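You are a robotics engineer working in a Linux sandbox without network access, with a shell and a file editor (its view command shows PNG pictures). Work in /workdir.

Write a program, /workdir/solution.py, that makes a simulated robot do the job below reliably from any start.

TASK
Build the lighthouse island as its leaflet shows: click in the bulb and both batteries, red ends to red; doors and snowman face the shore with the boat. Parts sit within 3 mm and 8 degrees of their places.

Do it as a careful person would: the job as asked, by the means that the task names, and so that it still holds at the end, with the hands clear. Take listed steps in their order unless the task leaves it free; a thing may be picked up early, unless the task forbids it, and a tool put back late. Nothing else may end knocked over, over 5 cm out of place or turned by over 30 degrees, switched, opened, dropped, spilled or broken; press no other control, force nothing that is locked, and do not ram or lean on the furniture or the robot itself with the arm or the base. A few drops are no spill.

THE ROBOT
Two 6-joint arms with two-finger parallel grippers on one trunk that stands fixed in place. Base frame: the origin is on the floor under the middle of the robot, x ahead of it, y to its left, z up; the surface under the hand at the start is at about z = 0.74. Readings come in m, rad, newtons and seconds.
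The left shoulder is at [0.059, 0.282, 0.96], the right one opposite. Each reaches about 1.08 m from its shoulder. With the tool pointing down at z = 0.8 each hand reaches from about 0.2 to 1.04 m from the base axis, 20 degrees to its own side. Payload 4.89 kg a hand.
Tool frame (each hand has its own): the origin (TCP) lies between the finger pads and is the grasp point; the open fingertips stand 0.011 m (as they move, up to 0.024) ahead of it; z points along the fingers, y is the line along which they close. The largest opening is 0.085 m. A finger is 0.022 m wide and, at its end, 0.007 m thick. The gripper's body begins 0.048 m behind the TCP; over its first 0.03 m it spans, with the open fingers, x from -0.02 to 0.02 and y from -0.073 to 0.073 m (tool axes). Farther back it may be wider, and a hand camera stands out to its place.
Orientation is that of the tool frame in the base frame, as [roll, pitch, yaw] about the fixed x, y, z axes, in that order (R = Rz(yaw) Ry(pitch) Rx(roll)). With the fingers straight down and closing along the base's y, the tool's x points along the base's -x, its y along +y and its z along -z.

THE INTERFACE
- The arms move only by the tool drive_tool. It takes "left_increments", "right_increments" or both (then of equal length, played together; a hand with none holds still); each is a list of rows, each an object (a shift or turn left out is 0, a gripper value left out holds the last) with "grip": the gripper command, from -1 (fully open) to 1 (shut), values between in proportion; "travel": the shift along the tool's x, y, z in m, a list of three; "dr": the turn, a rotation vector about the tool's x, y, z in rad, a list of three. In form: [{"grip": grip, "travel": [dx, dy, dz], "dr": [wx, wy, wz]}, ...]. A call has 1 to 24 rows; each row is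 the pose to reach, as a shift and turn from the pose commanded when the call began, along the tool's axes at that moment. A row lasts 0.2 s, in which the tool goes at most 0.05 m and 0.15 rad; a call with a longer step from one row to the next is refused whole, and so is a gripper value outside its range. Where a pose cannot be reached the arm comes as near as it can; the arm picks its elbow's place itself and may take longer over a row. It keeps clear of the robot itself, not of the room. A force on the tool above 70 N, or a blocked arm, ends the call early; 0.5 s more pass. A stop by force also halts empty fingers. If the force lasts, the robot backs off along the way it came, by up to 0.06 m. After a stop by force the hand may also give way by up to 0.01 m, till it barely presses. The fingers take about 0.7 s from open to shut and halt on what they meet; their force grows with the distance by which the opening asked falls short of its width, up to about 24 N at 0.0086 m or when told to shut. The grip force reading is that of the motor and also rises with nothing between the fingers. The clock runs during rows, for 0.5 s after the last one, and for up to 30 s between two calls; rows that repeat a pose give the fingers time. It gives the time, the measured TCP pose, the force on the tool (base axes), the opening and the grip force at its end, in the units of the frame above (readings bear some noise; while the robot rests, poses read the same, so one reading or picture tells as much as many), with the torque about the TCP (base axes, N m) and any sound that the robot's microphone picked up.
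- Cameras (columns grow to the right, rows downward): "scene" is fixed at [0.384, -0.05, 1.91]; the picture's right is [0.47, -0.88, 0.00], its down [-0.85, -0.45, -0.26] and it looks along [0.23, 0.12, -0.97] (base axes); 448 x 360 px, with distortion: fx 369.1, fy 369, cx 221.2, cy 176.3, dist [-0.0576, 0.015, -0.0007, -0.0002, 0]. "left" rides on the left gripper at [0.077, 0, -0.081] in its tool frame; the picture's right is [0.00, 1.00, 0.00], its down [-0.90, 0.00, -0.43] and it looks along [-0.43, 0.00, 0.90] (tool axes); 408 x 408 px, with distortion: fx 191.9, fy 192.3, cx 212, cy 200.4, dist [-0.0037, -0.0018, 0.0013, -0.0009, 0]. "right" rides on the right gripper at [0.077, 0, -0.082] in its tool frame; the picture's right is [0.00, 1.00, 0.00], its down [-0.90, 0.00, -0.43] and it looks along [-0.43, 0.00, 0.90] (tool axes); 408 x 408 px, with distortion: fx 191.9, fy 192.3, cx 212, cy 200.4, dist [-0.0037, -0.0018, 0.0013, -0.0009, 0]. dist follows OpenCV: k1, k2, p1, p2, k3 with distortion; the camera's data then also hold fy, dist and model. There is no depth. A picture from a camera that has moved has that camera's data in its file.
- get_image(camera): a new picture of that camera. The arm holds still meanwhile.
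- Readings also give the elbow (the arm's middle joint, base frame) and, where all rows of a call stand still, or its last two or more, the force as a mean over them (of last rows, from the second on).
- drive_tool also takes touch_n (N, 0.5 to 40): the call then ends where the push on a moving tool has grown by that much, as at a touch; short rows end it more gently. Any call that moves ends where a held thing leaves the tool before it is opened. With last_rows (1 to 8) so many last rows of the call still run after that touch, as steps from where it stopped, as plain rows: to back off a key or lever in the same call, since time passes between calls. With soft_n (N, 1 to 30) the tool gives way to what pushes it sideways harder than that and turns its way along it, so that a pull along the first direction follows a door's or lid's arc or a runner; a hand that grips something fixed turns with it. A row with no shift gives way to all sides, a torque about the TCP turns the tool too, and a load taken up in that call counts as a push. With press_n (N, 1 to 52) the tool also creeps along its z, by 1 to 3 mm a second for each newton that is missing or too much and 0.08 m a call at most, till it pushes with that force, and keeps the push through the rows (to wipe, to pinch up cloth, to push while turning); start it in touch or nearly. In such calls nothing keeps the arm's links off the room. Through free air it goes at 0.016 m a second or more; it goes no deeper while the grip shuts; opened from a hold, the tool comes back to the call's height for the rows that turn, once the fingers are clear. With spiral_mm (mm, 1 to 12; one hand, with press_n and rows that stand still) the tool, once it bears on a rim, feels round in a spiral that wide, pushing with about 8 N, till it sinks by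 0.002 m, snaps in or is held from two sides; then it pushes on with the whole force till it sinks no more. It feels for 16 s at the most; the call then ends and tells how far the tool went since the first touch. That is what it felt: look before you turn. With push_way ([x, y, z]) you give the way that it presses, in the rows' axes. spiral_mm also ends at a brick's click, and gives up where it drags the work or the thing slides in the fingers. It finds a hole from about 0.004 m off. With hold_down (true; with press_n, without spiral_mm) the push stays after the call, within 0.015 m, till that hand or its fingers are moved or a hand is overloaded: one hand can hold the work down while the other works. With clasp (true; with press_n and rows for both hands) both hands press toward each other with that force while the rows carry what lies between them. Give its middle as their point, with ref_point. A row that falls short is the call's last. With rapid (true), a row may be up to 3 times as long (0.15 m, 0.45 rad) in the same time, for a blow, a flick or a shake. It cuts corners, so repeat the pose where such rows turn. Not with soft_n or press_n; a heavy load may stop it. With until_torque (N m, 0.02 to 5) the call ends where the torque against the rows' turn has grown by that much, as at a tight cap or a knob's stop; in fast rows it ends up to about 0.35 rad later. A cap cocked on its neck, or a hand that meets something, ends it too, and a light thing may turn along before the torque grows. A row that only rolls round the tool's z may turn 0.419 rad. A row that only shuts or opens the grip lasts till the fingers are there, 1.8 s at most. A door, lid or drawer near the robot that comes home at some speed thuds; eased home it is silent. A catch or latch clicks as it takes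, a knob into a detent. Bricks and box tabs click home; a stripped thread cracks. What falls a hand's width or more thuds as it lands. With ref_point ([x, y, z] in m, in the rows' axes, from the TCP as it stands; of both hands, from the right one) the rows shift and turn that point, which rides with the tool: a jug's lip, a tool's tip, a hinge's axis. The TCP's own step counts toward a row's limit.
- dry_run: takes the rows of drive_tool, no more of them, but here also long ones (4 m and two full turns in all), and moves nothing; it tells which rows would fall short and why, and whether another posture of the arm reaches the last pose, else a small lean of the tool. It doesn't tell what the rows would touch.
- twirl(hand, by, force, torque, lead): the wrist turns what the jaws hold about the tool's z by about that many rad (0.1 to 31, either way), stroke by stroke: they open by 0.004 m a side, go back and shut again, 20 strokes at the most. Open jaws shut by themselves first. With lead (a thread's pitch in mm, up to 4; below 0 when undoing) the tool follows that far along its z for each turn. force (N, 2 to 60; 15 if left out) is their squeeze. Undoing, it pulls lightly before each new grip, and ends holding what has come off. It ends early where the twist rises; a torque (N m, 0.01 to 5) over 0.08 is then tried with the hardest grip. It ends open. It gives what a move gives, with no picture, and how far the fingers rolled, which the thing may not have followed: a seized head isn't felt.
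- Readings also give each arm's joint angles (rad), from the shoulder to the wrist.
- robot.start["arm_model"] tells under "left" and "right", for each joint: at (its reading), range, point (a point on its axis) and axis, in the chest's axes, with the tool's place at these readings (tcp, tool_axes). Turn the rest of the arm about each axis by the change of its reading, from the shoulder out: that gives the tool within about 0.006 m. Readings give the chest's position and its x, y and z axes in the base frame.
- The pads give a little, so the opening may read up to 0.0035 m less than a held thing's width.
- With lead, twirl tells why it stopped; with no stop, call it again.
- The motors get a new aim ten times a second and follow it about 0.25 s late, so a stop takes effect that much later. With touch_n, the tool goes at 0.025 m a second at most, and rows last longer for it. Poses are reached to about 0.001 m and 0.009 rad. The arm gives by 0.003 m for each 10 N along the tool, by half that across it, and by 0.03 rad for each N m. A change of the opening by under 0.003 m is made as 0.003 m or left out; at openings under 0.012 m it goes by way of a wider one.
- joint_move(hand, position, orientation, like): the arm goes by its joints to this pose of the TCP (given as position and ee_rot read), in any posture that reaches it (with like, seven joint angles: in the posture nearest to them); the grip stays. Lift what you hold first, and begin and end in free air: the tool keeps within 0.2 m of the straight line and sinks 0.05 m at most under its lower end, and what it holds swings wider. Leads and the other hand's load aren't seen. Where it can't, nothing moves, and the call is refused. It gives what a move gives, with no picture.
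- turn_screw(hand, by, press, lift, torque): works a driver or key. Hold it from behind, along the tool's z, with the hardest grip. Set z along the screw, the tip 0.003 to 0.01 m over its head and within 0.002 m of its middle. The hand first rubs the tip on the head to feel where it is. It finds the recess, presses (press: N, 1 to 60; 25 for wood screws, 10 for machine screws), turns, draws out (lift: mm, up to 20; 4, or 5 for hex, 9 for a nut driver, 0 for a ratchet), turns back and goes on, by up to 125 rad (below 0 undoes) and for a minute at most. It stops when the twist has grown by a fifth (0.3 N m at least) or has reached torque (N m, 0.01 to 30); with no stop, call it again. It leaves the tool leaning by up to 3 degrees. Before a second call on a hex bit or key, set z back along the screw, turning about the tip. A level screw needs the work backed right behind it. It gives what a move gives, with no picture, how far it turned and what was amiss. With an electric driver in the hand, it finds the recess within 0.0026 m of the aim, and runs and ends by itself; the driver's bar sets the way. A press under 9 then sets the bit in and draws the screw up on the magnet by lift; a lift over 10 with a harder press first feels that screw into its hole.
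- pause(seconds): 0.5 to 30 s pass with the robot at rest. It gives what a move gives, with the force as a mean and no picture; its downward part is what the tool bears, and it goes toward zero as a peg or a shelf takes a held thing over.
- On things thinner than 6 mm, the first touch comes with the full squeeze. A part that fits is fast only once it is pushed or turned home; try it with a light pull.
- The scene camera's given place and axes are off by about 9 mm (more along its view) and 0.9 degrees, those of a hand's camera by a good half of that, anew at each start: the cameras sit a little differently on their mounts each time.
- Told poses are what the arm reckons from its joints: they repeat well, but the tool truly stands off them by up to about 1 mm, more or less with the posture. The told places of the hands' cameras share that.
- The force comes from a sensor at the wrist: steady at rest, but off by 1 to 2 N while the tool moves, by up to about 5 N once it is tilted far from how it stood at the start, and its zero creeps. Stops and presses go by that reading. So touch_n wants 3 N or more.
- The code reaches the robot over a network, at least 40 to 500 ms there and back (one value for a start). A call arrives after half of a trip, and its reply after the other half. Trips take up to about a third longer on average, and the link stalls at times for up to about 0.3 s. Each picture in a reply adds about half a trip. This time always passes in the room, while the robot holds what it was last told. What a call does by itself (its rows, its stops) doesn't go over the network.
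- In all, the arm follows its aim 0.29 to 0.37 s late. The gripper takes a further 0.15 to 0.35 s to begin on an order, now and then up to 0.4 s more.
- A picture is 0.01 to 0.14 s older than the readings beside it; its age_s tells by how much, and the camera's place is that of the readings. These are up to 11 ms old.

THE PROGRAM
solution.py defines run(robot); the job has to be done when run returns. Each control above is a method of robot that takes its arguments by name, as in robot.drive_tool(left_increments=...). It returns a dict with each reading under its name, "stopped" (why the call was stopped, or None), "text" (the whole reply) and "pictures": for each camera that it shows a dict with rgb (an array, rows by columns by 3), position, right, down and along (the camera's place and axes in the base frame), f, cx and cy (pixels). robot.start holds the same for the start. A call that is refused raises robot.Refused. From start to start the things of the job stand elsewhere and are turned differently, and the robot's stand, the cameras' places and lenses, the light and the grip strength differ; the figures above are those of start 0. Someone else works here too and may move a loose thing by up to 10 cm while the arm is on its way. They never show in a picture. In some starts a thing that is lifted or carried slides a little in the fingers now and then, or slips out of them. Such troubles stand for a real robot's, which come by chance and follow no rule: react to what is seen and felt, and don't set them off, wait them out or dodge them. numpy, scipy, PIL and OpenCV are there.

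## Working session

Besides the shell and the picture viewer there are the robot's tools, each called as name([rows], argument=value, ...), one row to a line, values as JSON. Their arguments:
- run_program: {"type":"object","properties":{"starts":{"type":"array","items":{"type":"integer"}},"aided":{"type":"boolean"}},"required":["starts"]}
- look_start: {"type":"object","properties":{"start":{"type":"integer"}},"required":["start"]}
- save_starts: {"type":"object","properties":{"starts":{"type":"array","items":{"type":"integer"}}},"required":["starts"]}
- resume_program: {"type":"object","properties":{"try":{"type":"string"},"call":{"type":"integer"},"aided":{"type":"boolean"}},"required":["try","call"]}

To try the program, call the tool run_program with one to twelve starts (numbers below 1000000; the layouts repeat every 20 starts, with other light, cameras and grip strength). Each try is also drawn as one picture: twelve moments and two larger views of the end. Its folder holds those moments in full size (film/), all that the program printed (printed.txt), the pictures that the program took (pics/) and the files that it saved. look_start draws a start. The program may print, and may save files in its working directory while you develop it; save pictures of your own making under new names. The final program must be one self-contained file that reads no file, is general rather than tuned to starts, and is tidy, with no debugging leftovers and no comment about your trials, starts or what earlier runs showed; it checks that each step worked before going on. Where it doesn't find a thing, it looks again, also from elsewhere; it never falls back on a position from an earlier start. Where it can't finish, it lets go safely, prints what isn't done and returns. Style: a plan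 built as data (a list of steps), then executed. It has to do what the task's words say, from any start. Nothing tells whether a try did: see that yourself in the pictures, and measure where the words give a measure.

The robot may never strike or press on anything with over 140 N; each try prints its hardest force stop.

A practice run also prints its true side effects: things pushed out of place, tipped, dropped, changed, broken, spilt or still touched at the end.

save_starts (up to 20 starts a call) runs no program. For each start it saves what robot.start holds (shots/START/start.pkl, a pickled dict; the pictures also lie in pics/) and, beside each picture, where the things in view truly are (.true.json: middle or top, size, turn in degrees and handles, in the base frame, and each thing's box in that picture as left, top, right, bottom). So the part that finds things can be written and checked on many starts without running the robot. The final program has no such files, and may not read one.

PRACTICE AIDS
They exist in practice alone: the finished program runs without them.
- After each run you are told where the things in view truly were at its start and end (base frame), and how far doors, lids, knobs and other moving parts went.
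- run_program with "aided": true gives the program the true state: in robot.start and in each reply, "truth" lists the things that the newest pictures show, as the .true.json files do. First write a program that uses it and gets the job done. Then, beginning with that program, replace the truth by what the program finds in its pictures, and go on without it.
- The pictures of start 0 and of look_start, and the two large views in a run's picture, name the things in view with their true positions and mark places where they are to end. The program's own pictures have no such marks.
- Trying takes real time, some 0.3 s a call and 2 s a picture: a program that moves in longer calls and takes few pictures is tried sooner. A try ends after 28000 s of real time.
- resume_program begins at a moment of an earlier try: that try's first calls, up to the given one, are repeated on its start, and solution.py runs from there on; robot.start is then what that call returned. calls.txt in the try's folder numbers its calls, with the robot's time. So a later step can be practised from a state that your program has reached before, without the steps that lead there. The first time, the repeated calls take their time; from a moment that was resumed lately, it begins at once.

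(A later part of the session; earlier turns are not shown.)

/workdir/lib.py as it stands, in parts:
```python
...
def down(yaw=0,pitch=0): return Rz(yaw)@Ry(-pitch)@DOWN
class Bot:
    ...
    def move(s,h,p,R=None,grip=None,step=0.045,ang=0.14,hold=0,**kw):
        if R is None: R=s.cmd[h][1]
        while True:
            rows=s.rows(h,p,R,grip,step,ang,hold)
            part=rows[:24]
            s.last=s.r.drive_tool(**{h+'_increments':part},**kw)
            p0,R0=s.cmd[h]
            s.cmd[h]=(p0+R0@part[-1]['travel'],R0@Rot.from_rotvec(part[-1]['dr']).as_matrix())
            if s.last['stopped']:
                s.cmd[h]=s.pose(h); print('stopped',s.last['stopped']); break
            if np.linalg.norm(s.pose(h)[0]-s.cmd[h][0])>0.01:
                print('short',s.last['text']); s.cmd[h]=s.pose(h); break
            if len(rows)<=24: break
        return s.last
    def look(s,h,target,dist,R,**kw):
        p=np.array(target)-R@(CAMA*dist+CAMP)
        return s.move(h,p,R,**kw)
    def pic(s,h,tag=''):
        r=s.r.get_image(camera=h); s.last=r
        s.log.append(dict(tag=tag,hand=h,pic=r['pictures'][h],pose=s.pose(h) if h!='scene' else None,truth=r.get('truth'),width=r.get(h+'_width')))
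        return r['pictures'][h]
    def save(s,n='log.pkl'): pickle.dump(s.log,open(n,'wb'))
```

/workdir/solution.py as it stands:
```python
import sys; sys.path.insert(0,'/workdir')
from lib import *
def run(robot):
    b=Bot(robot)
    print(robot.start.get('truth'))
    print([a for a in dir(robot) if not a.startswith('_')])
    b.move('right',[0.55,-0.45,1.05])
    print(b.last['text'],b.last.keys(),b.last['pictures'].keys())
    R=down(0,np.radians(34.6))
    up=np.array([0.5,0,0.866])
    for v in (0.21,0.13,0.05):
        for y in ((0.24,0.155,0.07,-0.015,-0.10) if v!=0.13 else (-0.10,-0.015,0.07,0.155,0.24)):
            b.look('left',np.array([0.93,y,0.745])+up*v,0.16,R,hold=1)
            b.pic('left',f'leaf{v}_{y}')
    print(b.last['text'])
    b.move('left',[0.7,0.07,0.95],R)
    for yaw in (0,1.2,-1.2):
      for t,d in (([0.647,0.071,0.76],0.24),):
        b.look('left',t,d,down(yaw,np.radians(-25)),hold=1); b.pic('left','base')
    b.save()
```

```bash
cd /workdir; sed -i "s/r=s.r.get_image(camera=h); s.last=r/r=s.r.get_image(camera=h)/; s/width=r.get(h+'_width')/width=s.last.get(h+'_width'),text=r['text']/" lib.py
sed -i "/print(robot.start.get/d; /dir(robot)/d; /print(b.last/d" solution.py; ls runs/003_start0; cat runs/003_start0/calls.txt
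```

```text
calls.txt
film
film.png
pics
printed.txt
solution.py
1 2.2 s drive_tool
2 5.1 s drive_tool
3 5.2 s get_image
```

run_program(starts=[0], aided=true)

```text
start 0: the program ran to its end; ended at 42 s after 38 calls; force stops 0; side effects: none; picture: runs/004_start0/film.png
truly, at the start (base frame, m): island base middle [0.647, 0.071, 0.761], turned 45.0 degrees; widest tower ring middle [0.582, 0.404, 0.756], turned 0.0 degrees; wide tower ring middle [0.955, 0.421, 0.756], turned -16.0 degrees; medium tower ring middle [0.667, 0.463, 0.756], turned -157.0 degrees; narrow tower ring middle [0.507, 0.321, 0.756], turned -52.0 degrees; narrowest tower ring middle [0.85, 0.214, 0.756], turned 121.0 degrees; lighthouse gallery middle [0.763, 0.364, 0.75], turned 132.0 degrees; lantern pane middle [0.928, 0.318, 0.758], turned -45.0 degrees; lantern dome middle [0.843, 0.402, 0.757], turned 102.0 degrees; keeper cottage middle [0.64, -0.185, 0.759], turned 161.0 degrees; cottage roof middle [0.745, -0.168, 0.762], turned -97.0 degrees; palm trunk middle [0.919, -0.242, 0.776], turned 135.0 degrees; palm crown middle [0.659, -0.3, 0.754], turned -154.0 degrees; palm trunk middle [0.784, -0.371, 0.776], turned 171.0 degrees; palm crown middle [0.717, -0.404, 0.754], turned 94.0 degrees; little rowboat middle [0.867, -0.117, 0.753], turned 84.0 degrees
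truly, at the end (base frame, m): island base middle [0.647, 0.071, 0.761], turned 45.0 degrees; widest tower ring middle [0.582, 0.404, 0.756], turned 0.0 degrees; wide tower ring middle [0.955, 0.421, 0.756], turned -16.0 degrees; medium tower ring middle [0.667, 0.463, 0.756], turned -157.0 degrees; narrow tower ring middle [0.507, 0.321, 0.756], turned -52.0 degrees; narrowest tower ring middle [0.85, 0.214, 0.756], turned 121.0 degrees; lighthouse gallery middle [0.763, 0.364, 0.75], turned 132.0 degrees; lantern pane middle [0.928, 0.318, 0.758], turned -45.0 degrees; lantern dome middle [0.843, 0.402, 0.757], turned 102.0 degrees; keeper cottage middle [0.64, -0.185, 0.759], turned 161.0 degrees; cottage roof middle [0.745, -0.168, 0.762], turned -97.0 degrees; palm trunk middle [0.919, -0.242, 0.776], turned 135.0 degrees; palm crown middle [0.659, -0.3, 0.754], turned -154.0 degrees; palm trunk middle [0.784, -0.371, 0.776], turned 171.0 degrees; palm crown middle [0.717, -0.404, 0.754], turned 94.0 degrees; little rowboat middle [0.867, -0.117, 0.753], turned 84.0 degrees
w: [0.456, 0.294, 1.051]
left hand out of reach, approached as far as the arm can: row 1 (row 1: joint 3 at its end (1 is at the shoulder); short by 0.01 m and 0.0 rad)
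right_position: [0.5499, -0.4496, 1.0503]
right_ee_rot: [-3.141, 0.0, 3.141]
right_ft_force: [-0.3, 0.3, -0.1]
right_ft_torque: [-0.04, -0.05, 0.01]
right_width: 0.0853
right_finger_force: 0.0
right_joint angles: [-0.337, -0.021, 0.0, 1.829, 1.808, 1.571, -0.337]
right_elbow: [0.0541, -0.4111, 1.3852]
left joints allow a turn about the tool's z of: [3.142, -2.793]
chest position: [-0.0002, 0.0001, 0.96]
chest axes: [[1.0, 0.0, 0.0001], [0.0, 1.0, -0.0001], [-0.0001, 0.0001, 1.0]]
short clock: 12.7
left_position: [1.0039, 0.0339, 0.9841]
left_ee_rot: [-3.14, 0.607, 3.14]
left_ft_force: [0.1, -0.2, 0.1]
left_ft_torque: [0.04, 0.02, -0.02]
left_width: 0.0853
left_finger_force: 0.0
left_joint angles: [0.295, 1.356, 0.0, 0.019, 1.963, 1.735, 0.243]
left_elbow: [0.455, 0.2919, 1.0511]
left hand out of reach, approached as far as the arm can: row 1 (row 1: joint 3 at its end (1 is at the shoulder); short by 0.031 m and 0.0 rad)
right_position: [0.55, -0.4497, 1.0503]
right_ee_rot: [-3.141, 0.0, 3.141]
right_ft_force: [-0.2, -0.1, -0.2]
right_ft_torque: [0.02, -0.03, 0.01]
right_width: 0.0853
right_finger_force: 0.0
right_joint angles: [-0.337, -0.021, 0.0, 1.829, 1.808, 1.571, -0.337]
right_elbow: [0.0541, -0.4111, 1.3852]
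left joints allow a turn about the tool's z of: [3.142, -2.793]
chest position: [-0.0001, 0.0001, 0.96]
chest axes: [[1.0, 0.0, 0.0], [0.0, 1.0, 0.0], [0.0, 0.0, 1.0]]
short clock: 14.1
left_position: [0.9927, 0.0014, 0.9663]
left_ee_rot: [-3.138, 0.613, 3.14]
left_ft_force: [0.3, -0.2, 0.0]
left_ft_torque: [0.03, 0.05, -0.02]
left_width: 0.0853
left_finger_force: 0.1
left_joint angles: [0.335, 1.379, 0.0, 0.019, 1.984, 1.756, 0.276]
left_elbow: [0.4519, 0.276, 1.041]
left hand out of reach, approached as far as the arm can: row 2 (row 2: joint 3 at its end (1 is at the shoulder); short by 0.039 m and 0.0 rad)
right_position: [0.55, -0.4499, 1.0502]
right_ee_rot: [-3.141, 0.0, 3.141]
right_ft_force: [-0.1, -0.2, -0.2]
right_ft_torque: [0.04, -0.01, -0.01]
right_width: 0.0853
right_finger_force: 0.1
right_joint angles: [-0.337, -0.021, 0.0, 1.829, 1.808, 1.571, -0.337]
right_elbow: [0.0541, -0.4111, 1.3852]
left joints allow a turn about the tool's z of: [3.316, -2.793]
chest position: [-0.0001, 0.0001, 0.96]
chest axes: [[1.0, 0.0, 0.0], [0.0, 1.0, -0.0001], [0.0, 0.0001, 1.0]]
```

```bash
cd /workdir; ls runs/004_start0 runs/004_start0/pics | head -20; ls; python3 -c "
import pickle,cv2,numpy as np,glob
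L=pickle.load(open(glob.glob('runs/004_start0/**/log.pkl',recursive=True)[0],'rb'))
print(L[0]['text'])
ims=[cv2.rotate(l['pic']['rgb'][:,:,::-1],cv2.ROTATE_180) for l in L]
cv2.imwrite('v/a.png',np.vstack([np.hstack(ims[r*4:r*4+4]) for r in range(4)]))
"
```

```text
runs/004_start0:
calls.txt
film
film.png
log.pkl
pics
printed.txt
solution.py

runs/004_start0/pics:
000_left.json
000_left.png
000_right.json
000_right.png
000_scene.json
000_scene.png
004_left.json
004_left.png
006_left.json
006_left.png
__pycache__
geo.py
lib.py
pics
runs
shots
solution.py
start0
tr.py
v
taken
```

View /workdir/v/a.png

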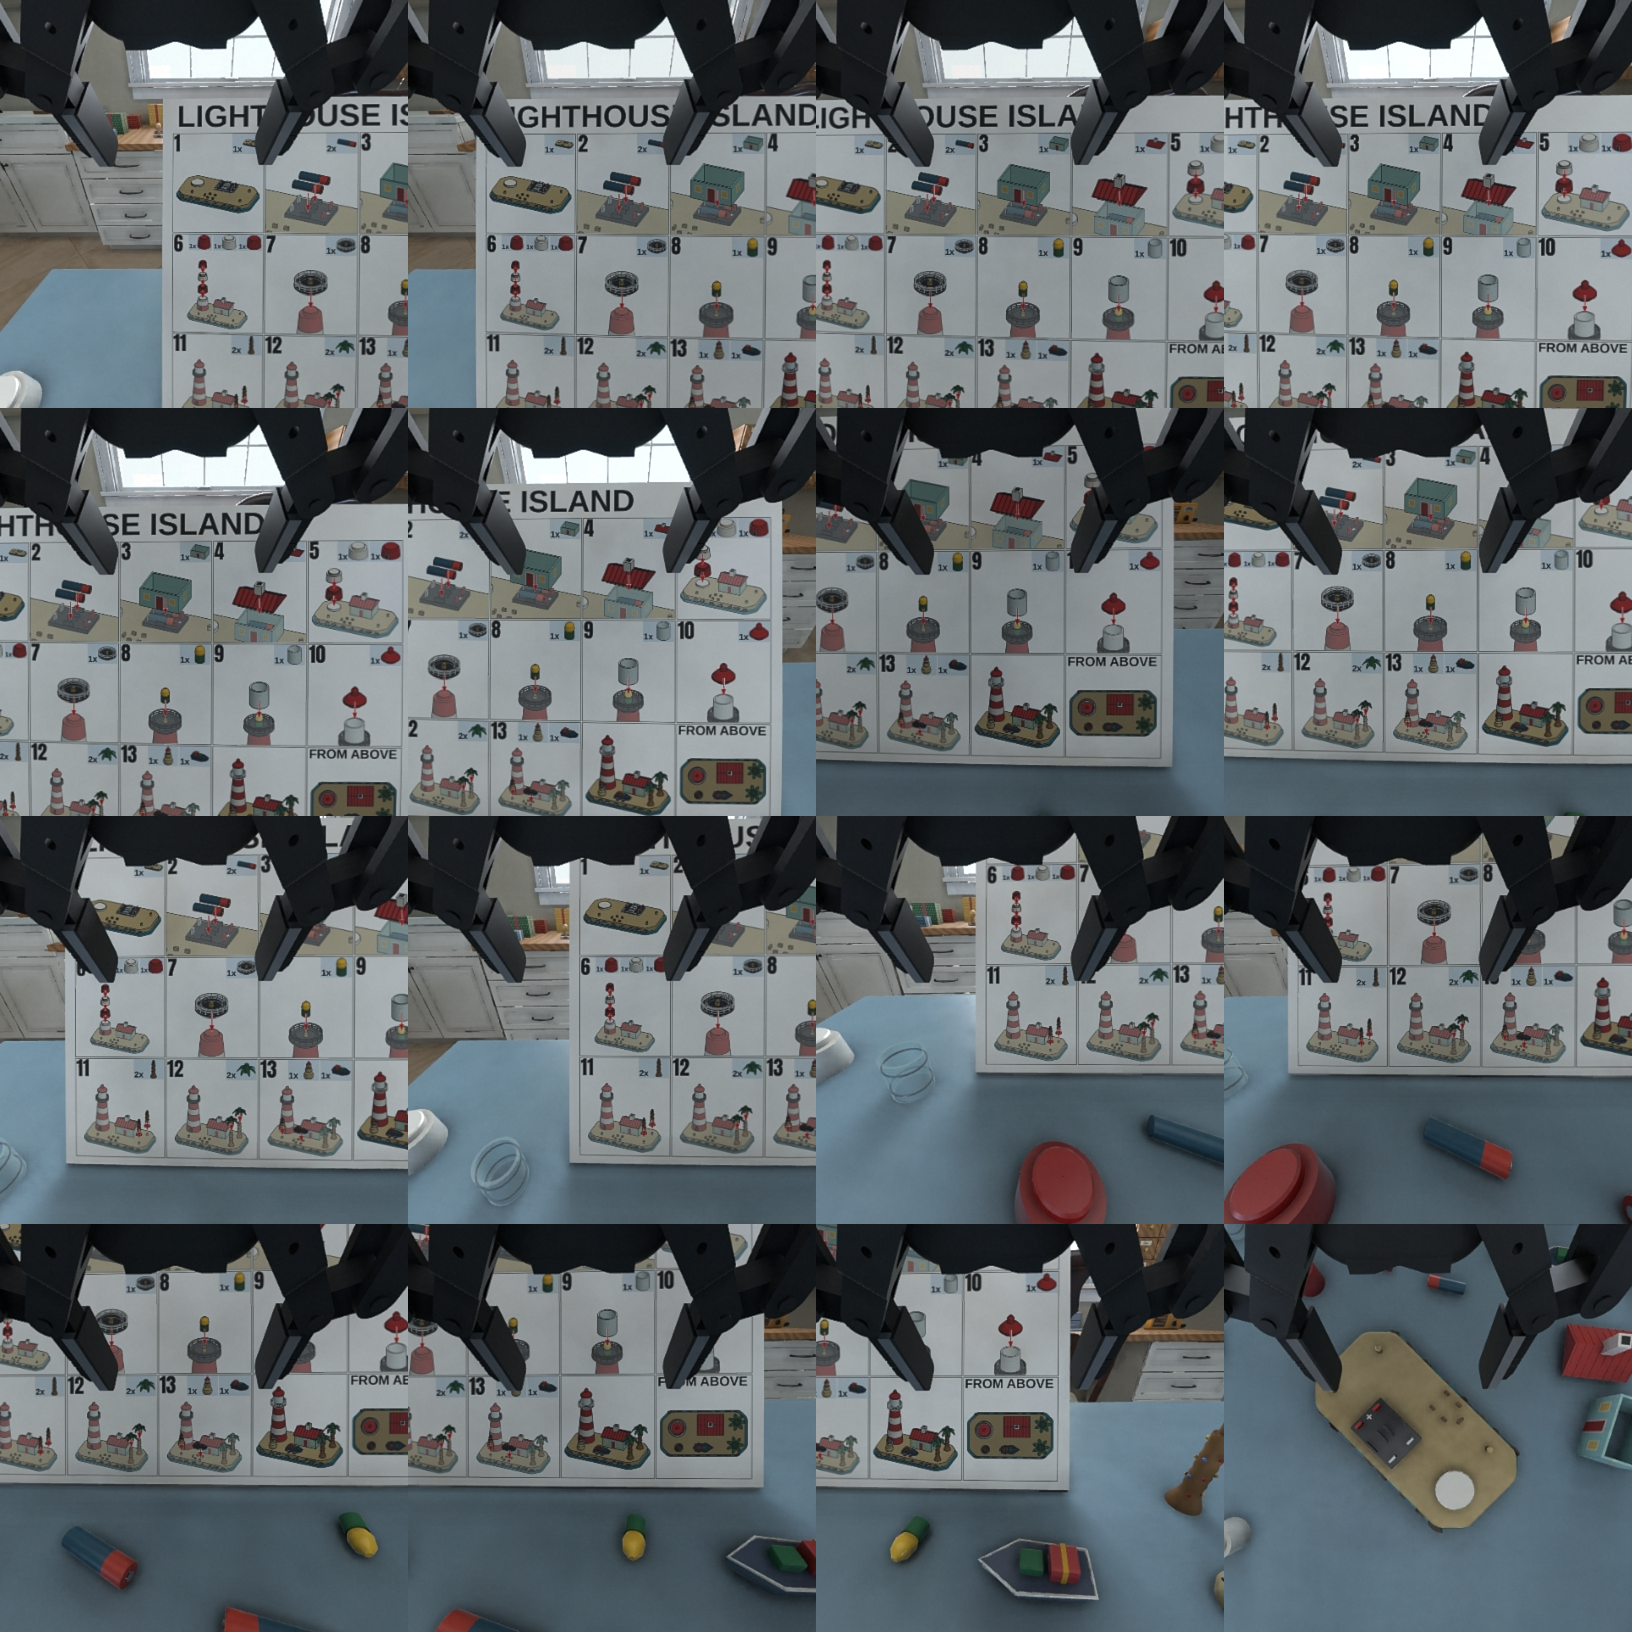

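```bash
cd /workdir; python3 -c "
import pickle,cv2,numpy as np,glob
L=pickle.load(open('runs/004_start0/log.pkl','rb'))
ims=[cv2.rotate(l['pic']['rgb'][:,:,::-1],cv2.ROTATE_180) for l in L]
def c(i,x,y,w=110,h=110,s=4.5):
    a=ims[i][y:y+h,x:x+w]
    a=cv2.resize(a,None,fx=s,fy=s,interpolation=cv2.INTER_LANCZOS4)
    return np.clip(a.astype(float)*1.5,0,255).astype(np.uint8)
cv2.imwrite('v/a.png',np.vstack([np.hstack([c(0,165,130),c(2,60,130),c(2,155,130),c(2,245,130)]),np.hstack([c(4,298,128),c(6,55,243),c(6,150,243),c(6,243,243)])]))
"
```

```text
(no output)
```

View /workdir/v/a.png

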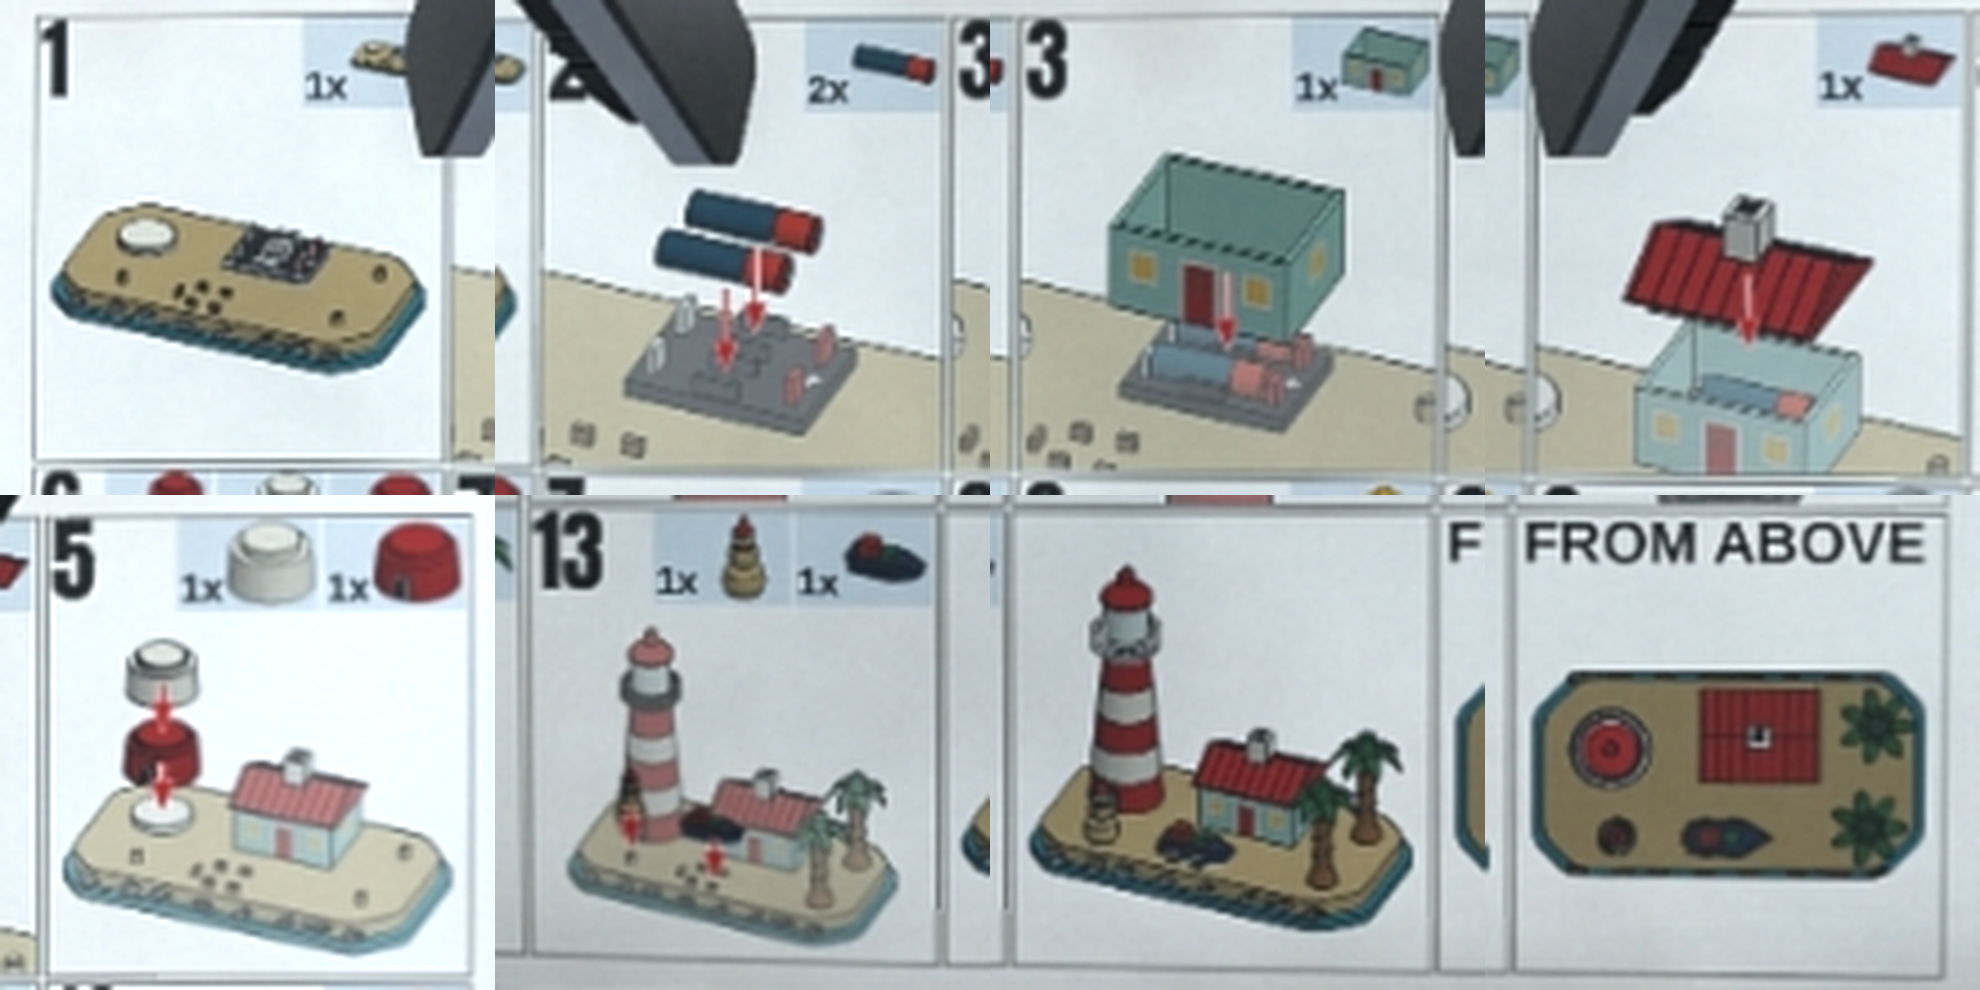

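```bash
cd /workdir; python3 -c "
import pickle,numpy as np
for s in range(0,20,3):
    d=pickle.load(open(f'shots/{s}/start.pkl','rb'))
    from lib import *
    for h in ('left','right'):
        p=d['pictures'][h]; R=Rot.from_euler('xyz',d[h+'_ee_rot']).as_matrix()
        print(s,h,p['f'],p['fy'],p['cx'],p['cy'],p['dist'],(R.T@(p['position']-d[h+'_position'])).round(4),(R.T@p['along']).round(3))
"
sed -i "s/print('short',s.last\['text'\])/print('short',np.round(p,3),np.round(s.pose(h)[0],3))/" lib.py
cat > solution.py <<'E'
import sys; sys.path.insert(0,'/workdir')
from lib import *
def run(robot):
    b=Bot(robot)
    b.move('right',[0.5,-0.5,1.05])
    def orbit(h,name,t,views):
        for yaw,pitch,d in views:
            R=down(np.radians(yaw),np.radians(pitch))
            b.look(h,t,d,R,hold=1); b.pic(h,name)
    c=np.array([0.647,0.071,0.765]); ex=np.array([.707,.707,0]); ey=np.array([-.707,.707,0])
    b.move('left',[0.65,0.1,0.95])
    orbit('left','base',c,[(0,-25,0.22),(90,-25,0.22),(135,-25,0.2),(45,-25,0.2),(-45,-25,0.2),(-135,-25,0.2)])
    for k,t in enumerate([c+0.022*ex+0.028*ey,c-0.083*ex+0.0*ey,c-0.005*ex-0.043*ey,c+0.1*ex]):
        v=[(-135,-20,0.145),(-135,10,0.14),(-45,10,0.14),(45,10,0.14),(135,10,0.14)]
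        orbit('left',f'feat{k}',t,v if k%2==0 else v[::-1])
    b.move('left',[0.65,0.2,0.95],down())
    for n,t in dict(r1=[0.582,0.404],r4=[0.507,0.321],r3=[0.667,0.463],gal=[0.763,0.364],dome=[0.843,0.402],pane=[0.928,0.318],r2=[0.955,0.421],r5=[0.85,0.214],bat1=[0.869,0.14],bat2=[0.831,0.042]).items():
        orbit('left',n,t+[0.755],[(0,-10,0.16),(0,25,0.125),(-50,25,0.125)][:3 if t[0]<0.86 and t[1]>0.3 else 2])
    b.move('left',[0.6,0.45,1.0],down())
    for n,t in dict(cot=[0.64,-0.185],crown=[0.659,-0.3],roof=[0.745,-0.168],trunk=[0.784,-0.371],snow=[0.84,-0.22],boat=[0.867,-0.117],bulb=[0.883,-0.027]).items():
        orbit('right',n,t+[0.76],[(0,-10,0.19),(0,25,0.16)])
    b.save()
E
```

```text
0 left 191.9 192.3 212.0 200.4 [-0.0037 -0.0018  0.0013 -0.0009  0.    ] [ 0.0774 -0.0003 -0.0812] [-0.43  -0.     0.903]
0 right 191.9 192.3 212.0 200.4 [-0.0037 -0.0018  0.0013 -0.0009  0.    ] [ 0.0769 -0.0001 -0.0809] [-0.429 -0.001  0.903]
3 left 191.9 192.3 212.0 200.4 [-0.0037 -0.0018  0.0013 -0.0009  0.    ] [ 0.0773  0.0006 -0.0815] [-0.43  -0.003  0.903]
3 right 191.9 192.3 212.0 200.4 [-0.0037 -0.0018  0.0013 -0.0009  0.    ] [ 0.0771 -0.     -0.081 ] [-0.43  -0.002  0.903]
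6 left 191.9 192.3 212.0 200.4 [-0.0037 -0.0018  0.0013 -0.0009  0.    ] [ 0.077   0.0006 -0.0815] [-0.429  0.     0.903]
6 right 191.9 192.3 212.0 200.4 [-0.0037 -0.0018  0.0013 -0.0009  0.    ] [ 0.0773 -0.0003 -0.081 ] [-0.427  0.001  0.904]
9 left 191.9 192.3 212.0 200.4 [-0.0037 -0.0018  0.0013 -0.0009  0.    ] [ 0.0767 -0.0003 -0.0814] [-0.43  -0.001  0.903]
9 right 191.9 192.3 212.0 200.4 [-0.0037 -0.0018  0.0013 -0.0009  0.    ] [ 0.0768  0.0004 -0.0809] [-0.43  -0.     0.903]
12 left 191.9 192.3 212.0 200.4 [-0.0037 -0.0018  0.0013 -0.0009  0.    ] [ 0.0765  0.0007 -0.0814] [-0.43   0.001  0.903]
12 right 191.9 192.3 212.0 200.4 [-0.0037 -0.0018  0.0013 -0.0009  0.    ] [ 0.0773  0.0001 -0.081 ] [-0.43  -0.001  0.903]
15 left 191.9 192.3 212.0 200.4 [-0.0037 -0.0018  0.0013 -0.0009  0.    ] [ 0.0765  0.0002 -0.0815] [-0.43  -0.001  0.903]
15 right 191.9 192.3 212.0 200.4 [-0.0037 -0.0018  0.0013 -0.0009  0.    ] [ 0.0771  0.0003 -0.081 ] [-0.43  -0.001  0.903]
18 left 191.9 192.3 212.0 200.4 [-0.0037 -0.0018  0.0013 -0.0009  0.    ] [ 0.0768  0.0003 -0.0816] [-0.432  0.001  0.902]
18 right 191.9 192.3 212.0 200.4 [-0.0037 -0.0018  0.0013 -0.0009  0.    ] [ 0.0773 -0.0002 -0.081 ] [-0.432  0.001  0.902]
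```

run_program(starts=[0])

```text
start 0: the program ran to its end; ended at 182 s after 134 calls; force stops 0; side effects: none; picture: runs/005_start0/film.png
truly, at the start (base frame, m): island base middle [0.647, 0.071, 0.761], turned 45.0 degrees; widest tower ring middle [0.582, 0.404, 0.756], turned 0.0 degrees; wide tower ring middle [0.955, 0.421, 0.756], turned -16.0 degrees; medium tower ring middle [0.667, 0.463, 0.756], turned -157.0 degrees; narrow tower ring middle [0.507, 0.321, 0.756], turned -52.0 degrees; narrowest tower ring middle [0.85, 0.214, 0.756], turned 121.0 degrees; lighthouse gallery middle [0.763, 0.364, 0.75], turned 132.0 degrees; lantern pane middle [0.928, 0.318, 0.758], turned -45.0 degrees; lantern dome middle [0.843, 0.402, 0.757], turned 102.0 degrees; keeper cottage middle [0.64, -0.185, 0.759], turned 161.0 degrees; cottage roof middle [0.745, -0.168, 0.762], turned -97.0 degrees; palm trunk middle [0.919, -0.242, 0.776], turned 135.0 degrees; palm crown middle [0.659, -0.3, 0.754], turned -154.0 degrees; palm trunk middle [0.784, -0.371, 0.776], turned 171.0 degrees; palm crown middle [0.717, -0.404, 0.754], turned 94.0 degrees; little rowboat middle [0.867, -0.117, 0.753], turned 84.0 degrees
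truly, at the end (base frame, m): island base middle [0.647, 0.071, 0.761], turned 45.0 degrees; widest tower ring middle [0.582, 0.404, 0.756], turned 0.0 degrees; wide tower ring middle [0.955, 0.421, 0.756], turned -16.0 degrees; medium tower ring middle [0.667, 0.463, 0.756], turned -157.0 degrees; narrow tower ring middle [0.507, 0.321, 0.756], turned -52.0 degrees; narrowest tower ring middle [0.85, 0.214, 0.756], turned 121.0 degrees; lighthouse gallery middle [0.763, 0.364, 0.75], turned 132.0 degrees; lantern pane middle [0.928, 0.318, 0.758], turned -45.0 degrees; lantern dome middle [0.843, 0.402, 0.757], turned 102.0 degrees; keeper cottage middle [0.64, -0.185, 0.759], turned 161.0 degrees; cottage roof middle [0.745, -0.168, 0.762], turned -97.0 degrees; palm trunk middle [0.919, -0.242, 0.776], turned 135.0 degrees; palm trunk middle [0.784, -0.371, 0.776], turned 171.0 degrees; palm crown middle [0.717, -0.404, 0.754], turned 94.0 degrees; little rowboat middle [0.867, -0.117, 0.753], turned 84.0 degrees; beacon bulb middle [0.886, -0.039, 0.747], turned -14.0 degrees
short [0.974 0.421 0.816] [0.967 0.411 0.811]
short [ 0.894 -0.027  0.85 ] [ 0.884 -0.046  0.844]
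```

```bash
cd /workdir; cat > mont.py <<'E'
import pickle,cv2,numpy as np,sys,glob
def rd(n): return glob.glob(f'/workdir/runs/{n:03d}_*')[0]
def load(n): return pickle.load(open(rd(n)+'/log.pkl','rb'))
def grid(ims,cols,fn='v/a.png'):
    h=max(i.shape[0] for i in ims); w=max(i.shape[1] for i in ims)
    rows=-(-len(ims)//cols); out=np.zeros((rows*h,cols*w,3),np.uint8)
    for k,i in enumerate(ims): out[k//cols*h:k//cols*h+i.shape[0],k%cols*w:k%cols*w+i.shape[1]]=i
    cv2.imwrite('/workdir/'+fn,out)
def crop(l,half=100,s=2,c=(212,200),gain=1.5,rot=True,lab=None):
    a=l['pic']['rgb'][:,:,::-1] if isinstance(l,dict) else l[:,:,::-1]
    a=cv2.getRectSubPix(np.ascontiguousarray(a),(2*half,2*half),(int(c[0])-.5,int(c[1])-.5))
    a=cv2.resize(a,None,fx=s,fy=s,interpolation=cv2.INTER_LANCZOS4)
    a=np.clip(255*(a/255.)**(1/gain),0,255).astype(np.uint8)
    if rot: a=cv2.rotate(a,cv2.ROTATE_180)
    if lab is not None: cv2.putText(a,str(lab),(3,14),0,0.5,(0,255,255),1)
    return a
E
python3 -c "
from mont import *
L=load(5); print([(i,l['tag']) for i,l in enumerate(L)])
grid([crop(L[i],150,2,lab=i) for i in (0,3,4,6,7,8)],3)
grid([crop(L[i],75,3,lab=i) for i in (6,7,8,9,11,12,16,17,18,21,22,23)],4,'v/b.png')
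"
```

```text
[(0, 'base'), (1, 'base'), (2, 'base'), (3, 'base'), (4, 'base'), (5, 'base'), (6, 'feat0'), (7, 'feat0'), (8, 'feat0'), (9, 'feat0'), (10, 'feat0'), (11, 'feat1'), (12, 'feat1'), (13, 'feat1'), (14, 'feat1'), (15, 'feat1'), (16, 'feat2'), (17, 'feat2'), (18, 'feat2'), (19, 'feat2'), (20, 'feat2'), (21, 'feat3'), (22, 'feat3'), (23, 'feat3'), (24, 'feat3'), (25, 'feat3'), (26, 'r1'), (27, 'r1'), (28, 'r1'), (29, 'r4'), (30, 'r4'), (31, 'r4'), (32, 'r3'), (33, 'r3'), (34, 'r3'), (35, 'gal'), (36, 'gal'), (37, 'gal'), (38, 'dome'), (39, 'dome'), (40, 'dome'), (41, 'pane'), (42, 'pane'), (43, 'r2'), (44, 'r2'), (45, 'r5'), (46, 'r5'), (47, 'bat1'), (48, 'bat1'), (49, 'bat2'), (50, 'bat2'), (51, 'cot'), (52, 'cot'), (53, 'crown'), (54, 'crown'), (55, 'roof'), (56, 'roof'), (57, 'trunk'), (58, 'trunk'), (59, 'snow'), (60, 'snow'), (61, 'boat'), (62, 'boat'), (63, 'bulb'), (64, 'bulb')]
```

View /workdir/v/a.png

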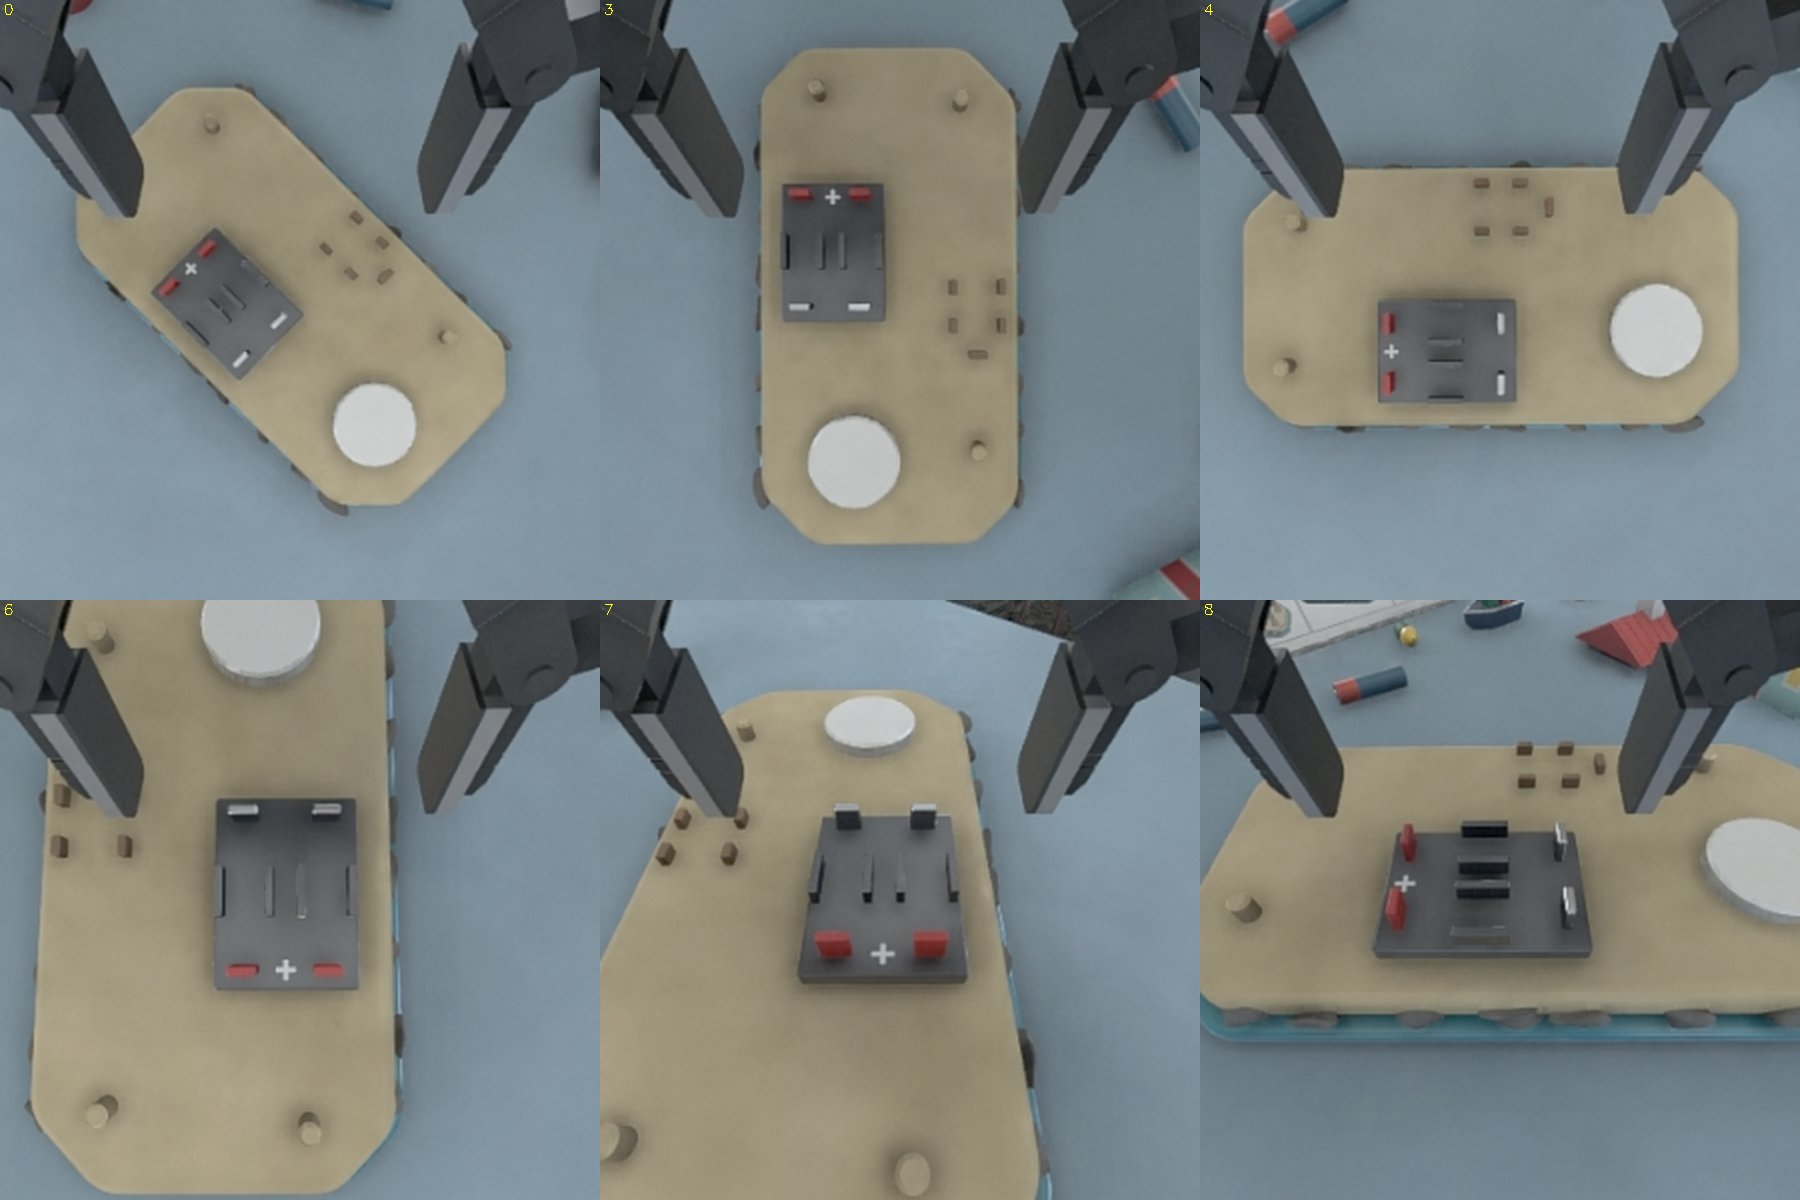

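```bash
cd /workdir; python3 -c "
from mont import *
L=load(5)
grid([crop(L[i],55,3,lab=i) for i in (26,27,28,30,33,44,46,35,36,37,38,39,41,42,47,48,51,52,53,54,55,56,57,58,59,60,61,62,63,64)],6)
"
```

```text
(no output)
```

View /workdir/v/a.png

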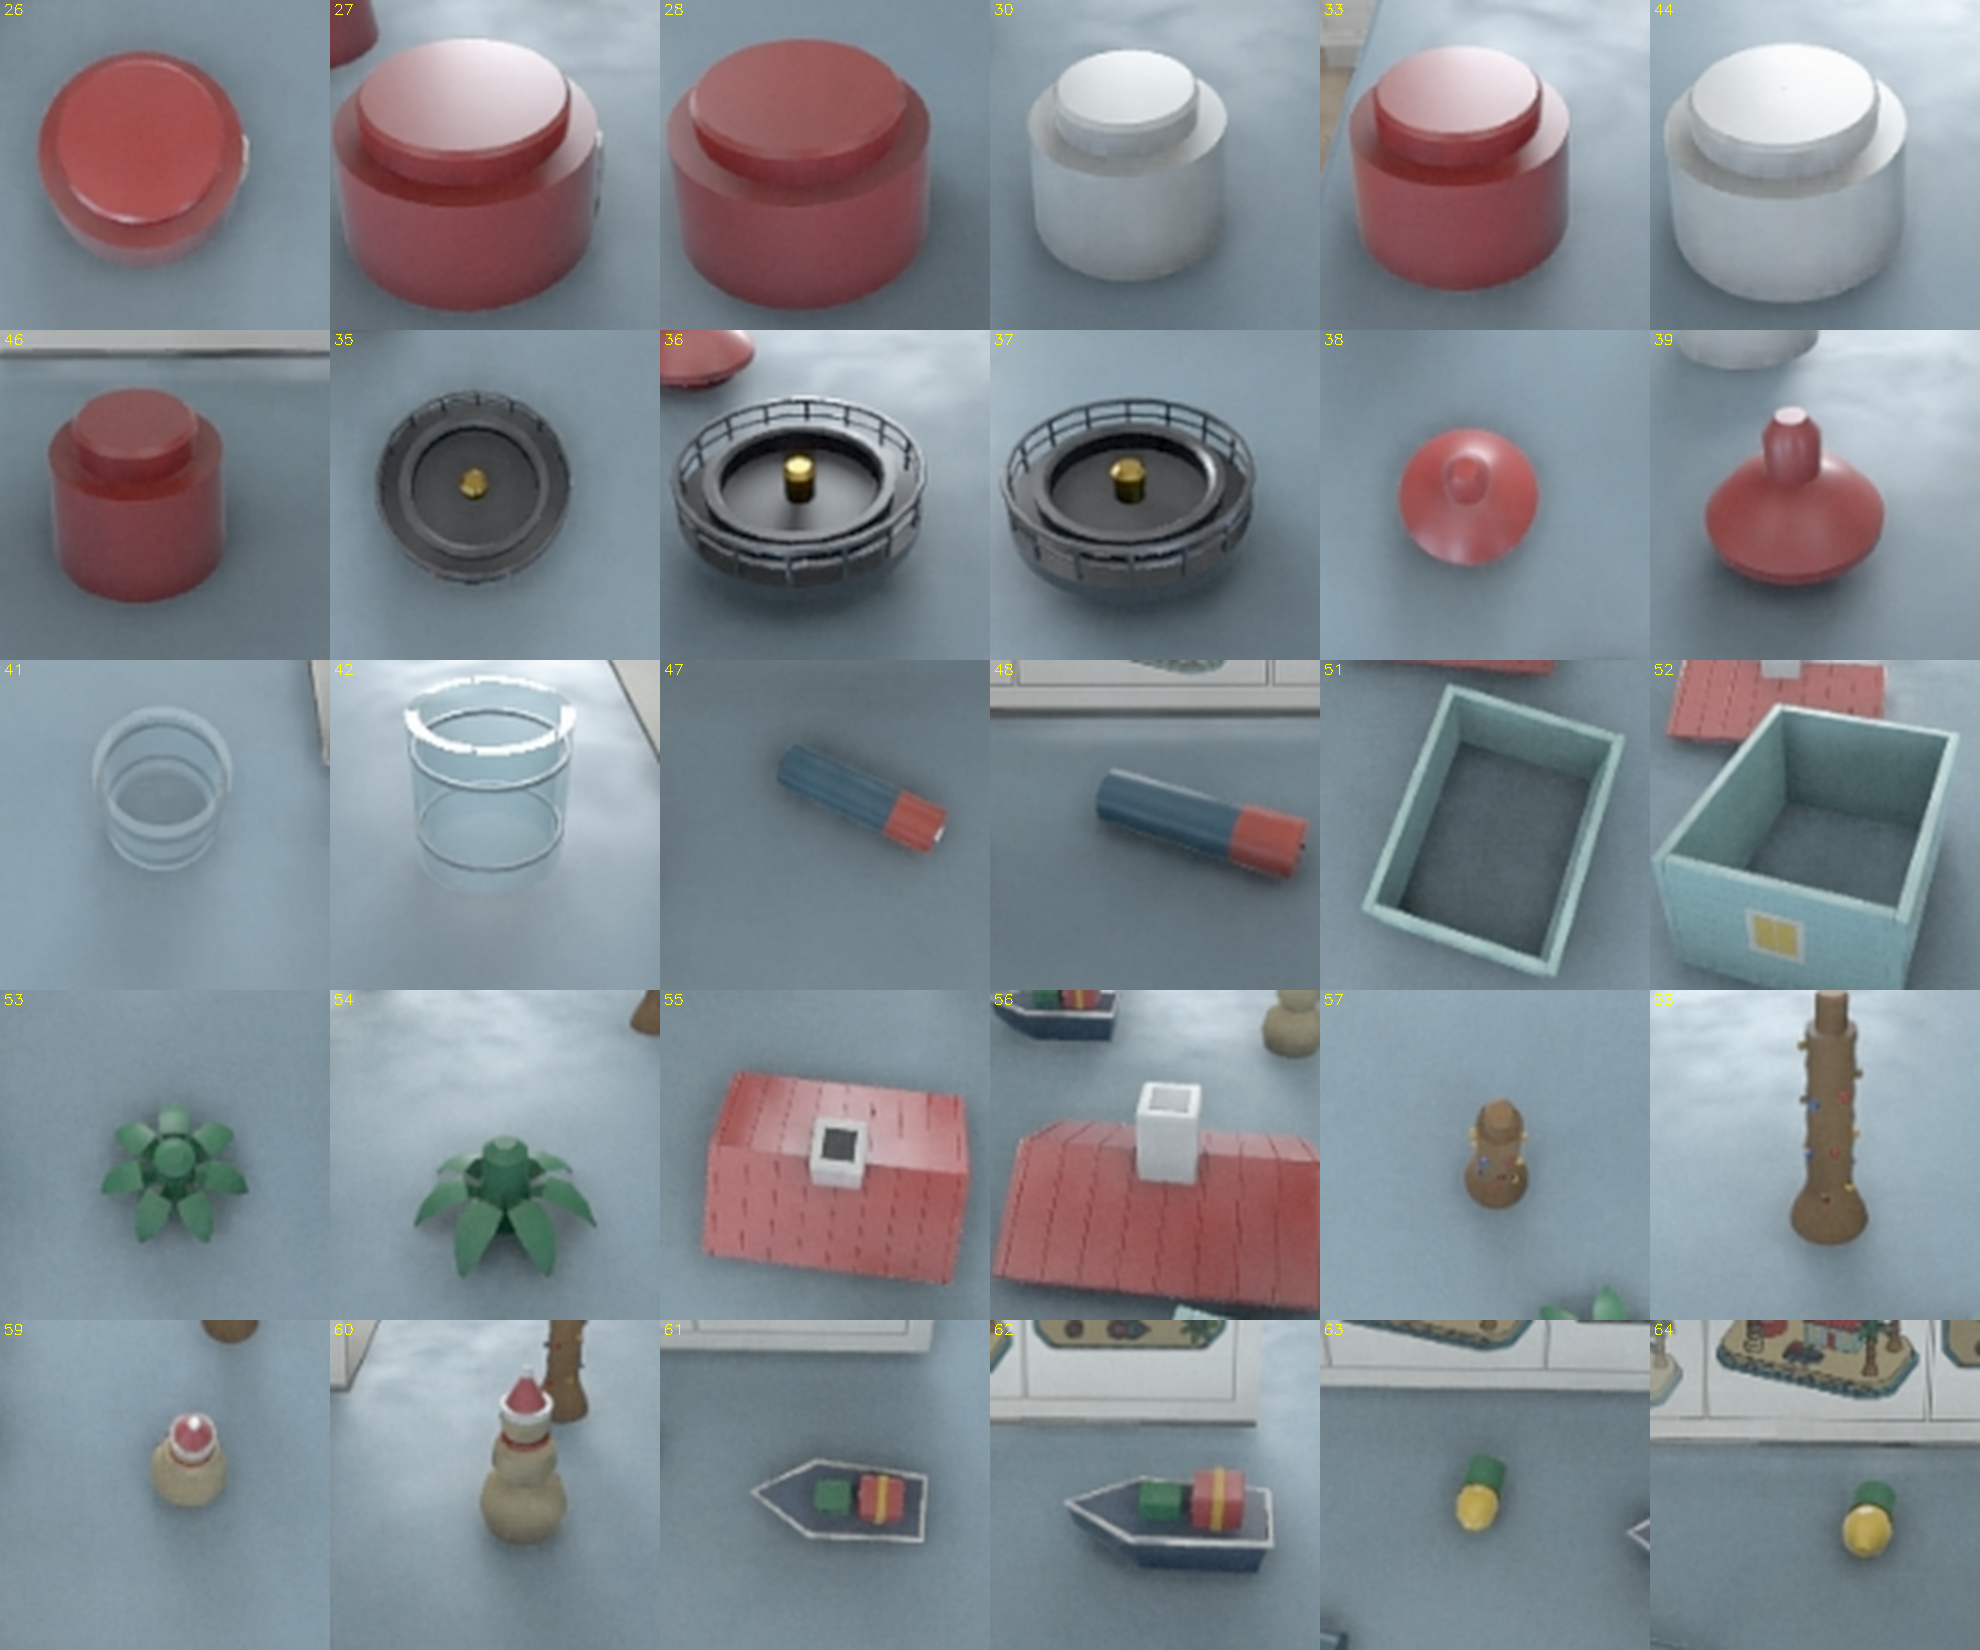

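```bash
cd /workdir
python3 -c "
from mont import *
from lib import *
L=load(5)
for h in ('left','right'):
  A=[]
  for l in L:
    if l['hand']!=h: continue
    p,R=l['pose']; c=l['pic']; C=np.array([c['right'],c['down'],c['along']]).T
    A.append(np.r_[R.T@(c['position']-p),Rot.from_matrix(R.T@C).as_euler('xyz'),c['age_s']])
  A=np.array(A); print(A.mean(0).round(5),A.std(0).round(5))
print(L[3]['pic'])
" | cut -c1-400 | grep -v '^ *\[' ; python3 -c "
import os
os.environ['MUJOCO_GL']='osmesa'
import mujoco; print(mujoco.__version__)
m=mujoco.MjModel.from_xml_string('<mujoco><worldbody><geom size=\"1\"/></worldbody></mujoco>')
r=mujoco.Renderer(m); print('ok')
" 2>&1 | tail -1
```

```text
  1.57106e+00  3.85700e-02] [0.00042 0.00043 0.00024 0.00121 0.00099 0.00078 0.00862]
  1.57169e+00  3.40000e-02] [0.00021 0.00026 0.00026 0.00077 0.00061 0.00055 0.01014]
{'position': array([0.6454, 0.0702, 0.9654]), 'right': array([-0.7071,  0.7071, -0.0027]), 'down': array([0.707 , 0.7071, 0.0107]), 'along': array([ 0.0095,  0.0057, -0.9999]), 'f': 191.9, 'cx': 212.0, 'cy': 200.4, 'fy': 192.3, 'dist': array([-0.0037, -0.0018,  0.0013, -0.0009,  0.    ]), 'model': 'radial', 'age_s': 0.038, 'rgb': array([[[ 30,  62,  46],
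        ...,

        ...,

        ...,

       ...,

        ...,

        ...,

        ...,
AttributeError: 'NoneType' object has no attribute 'glGetError'
```

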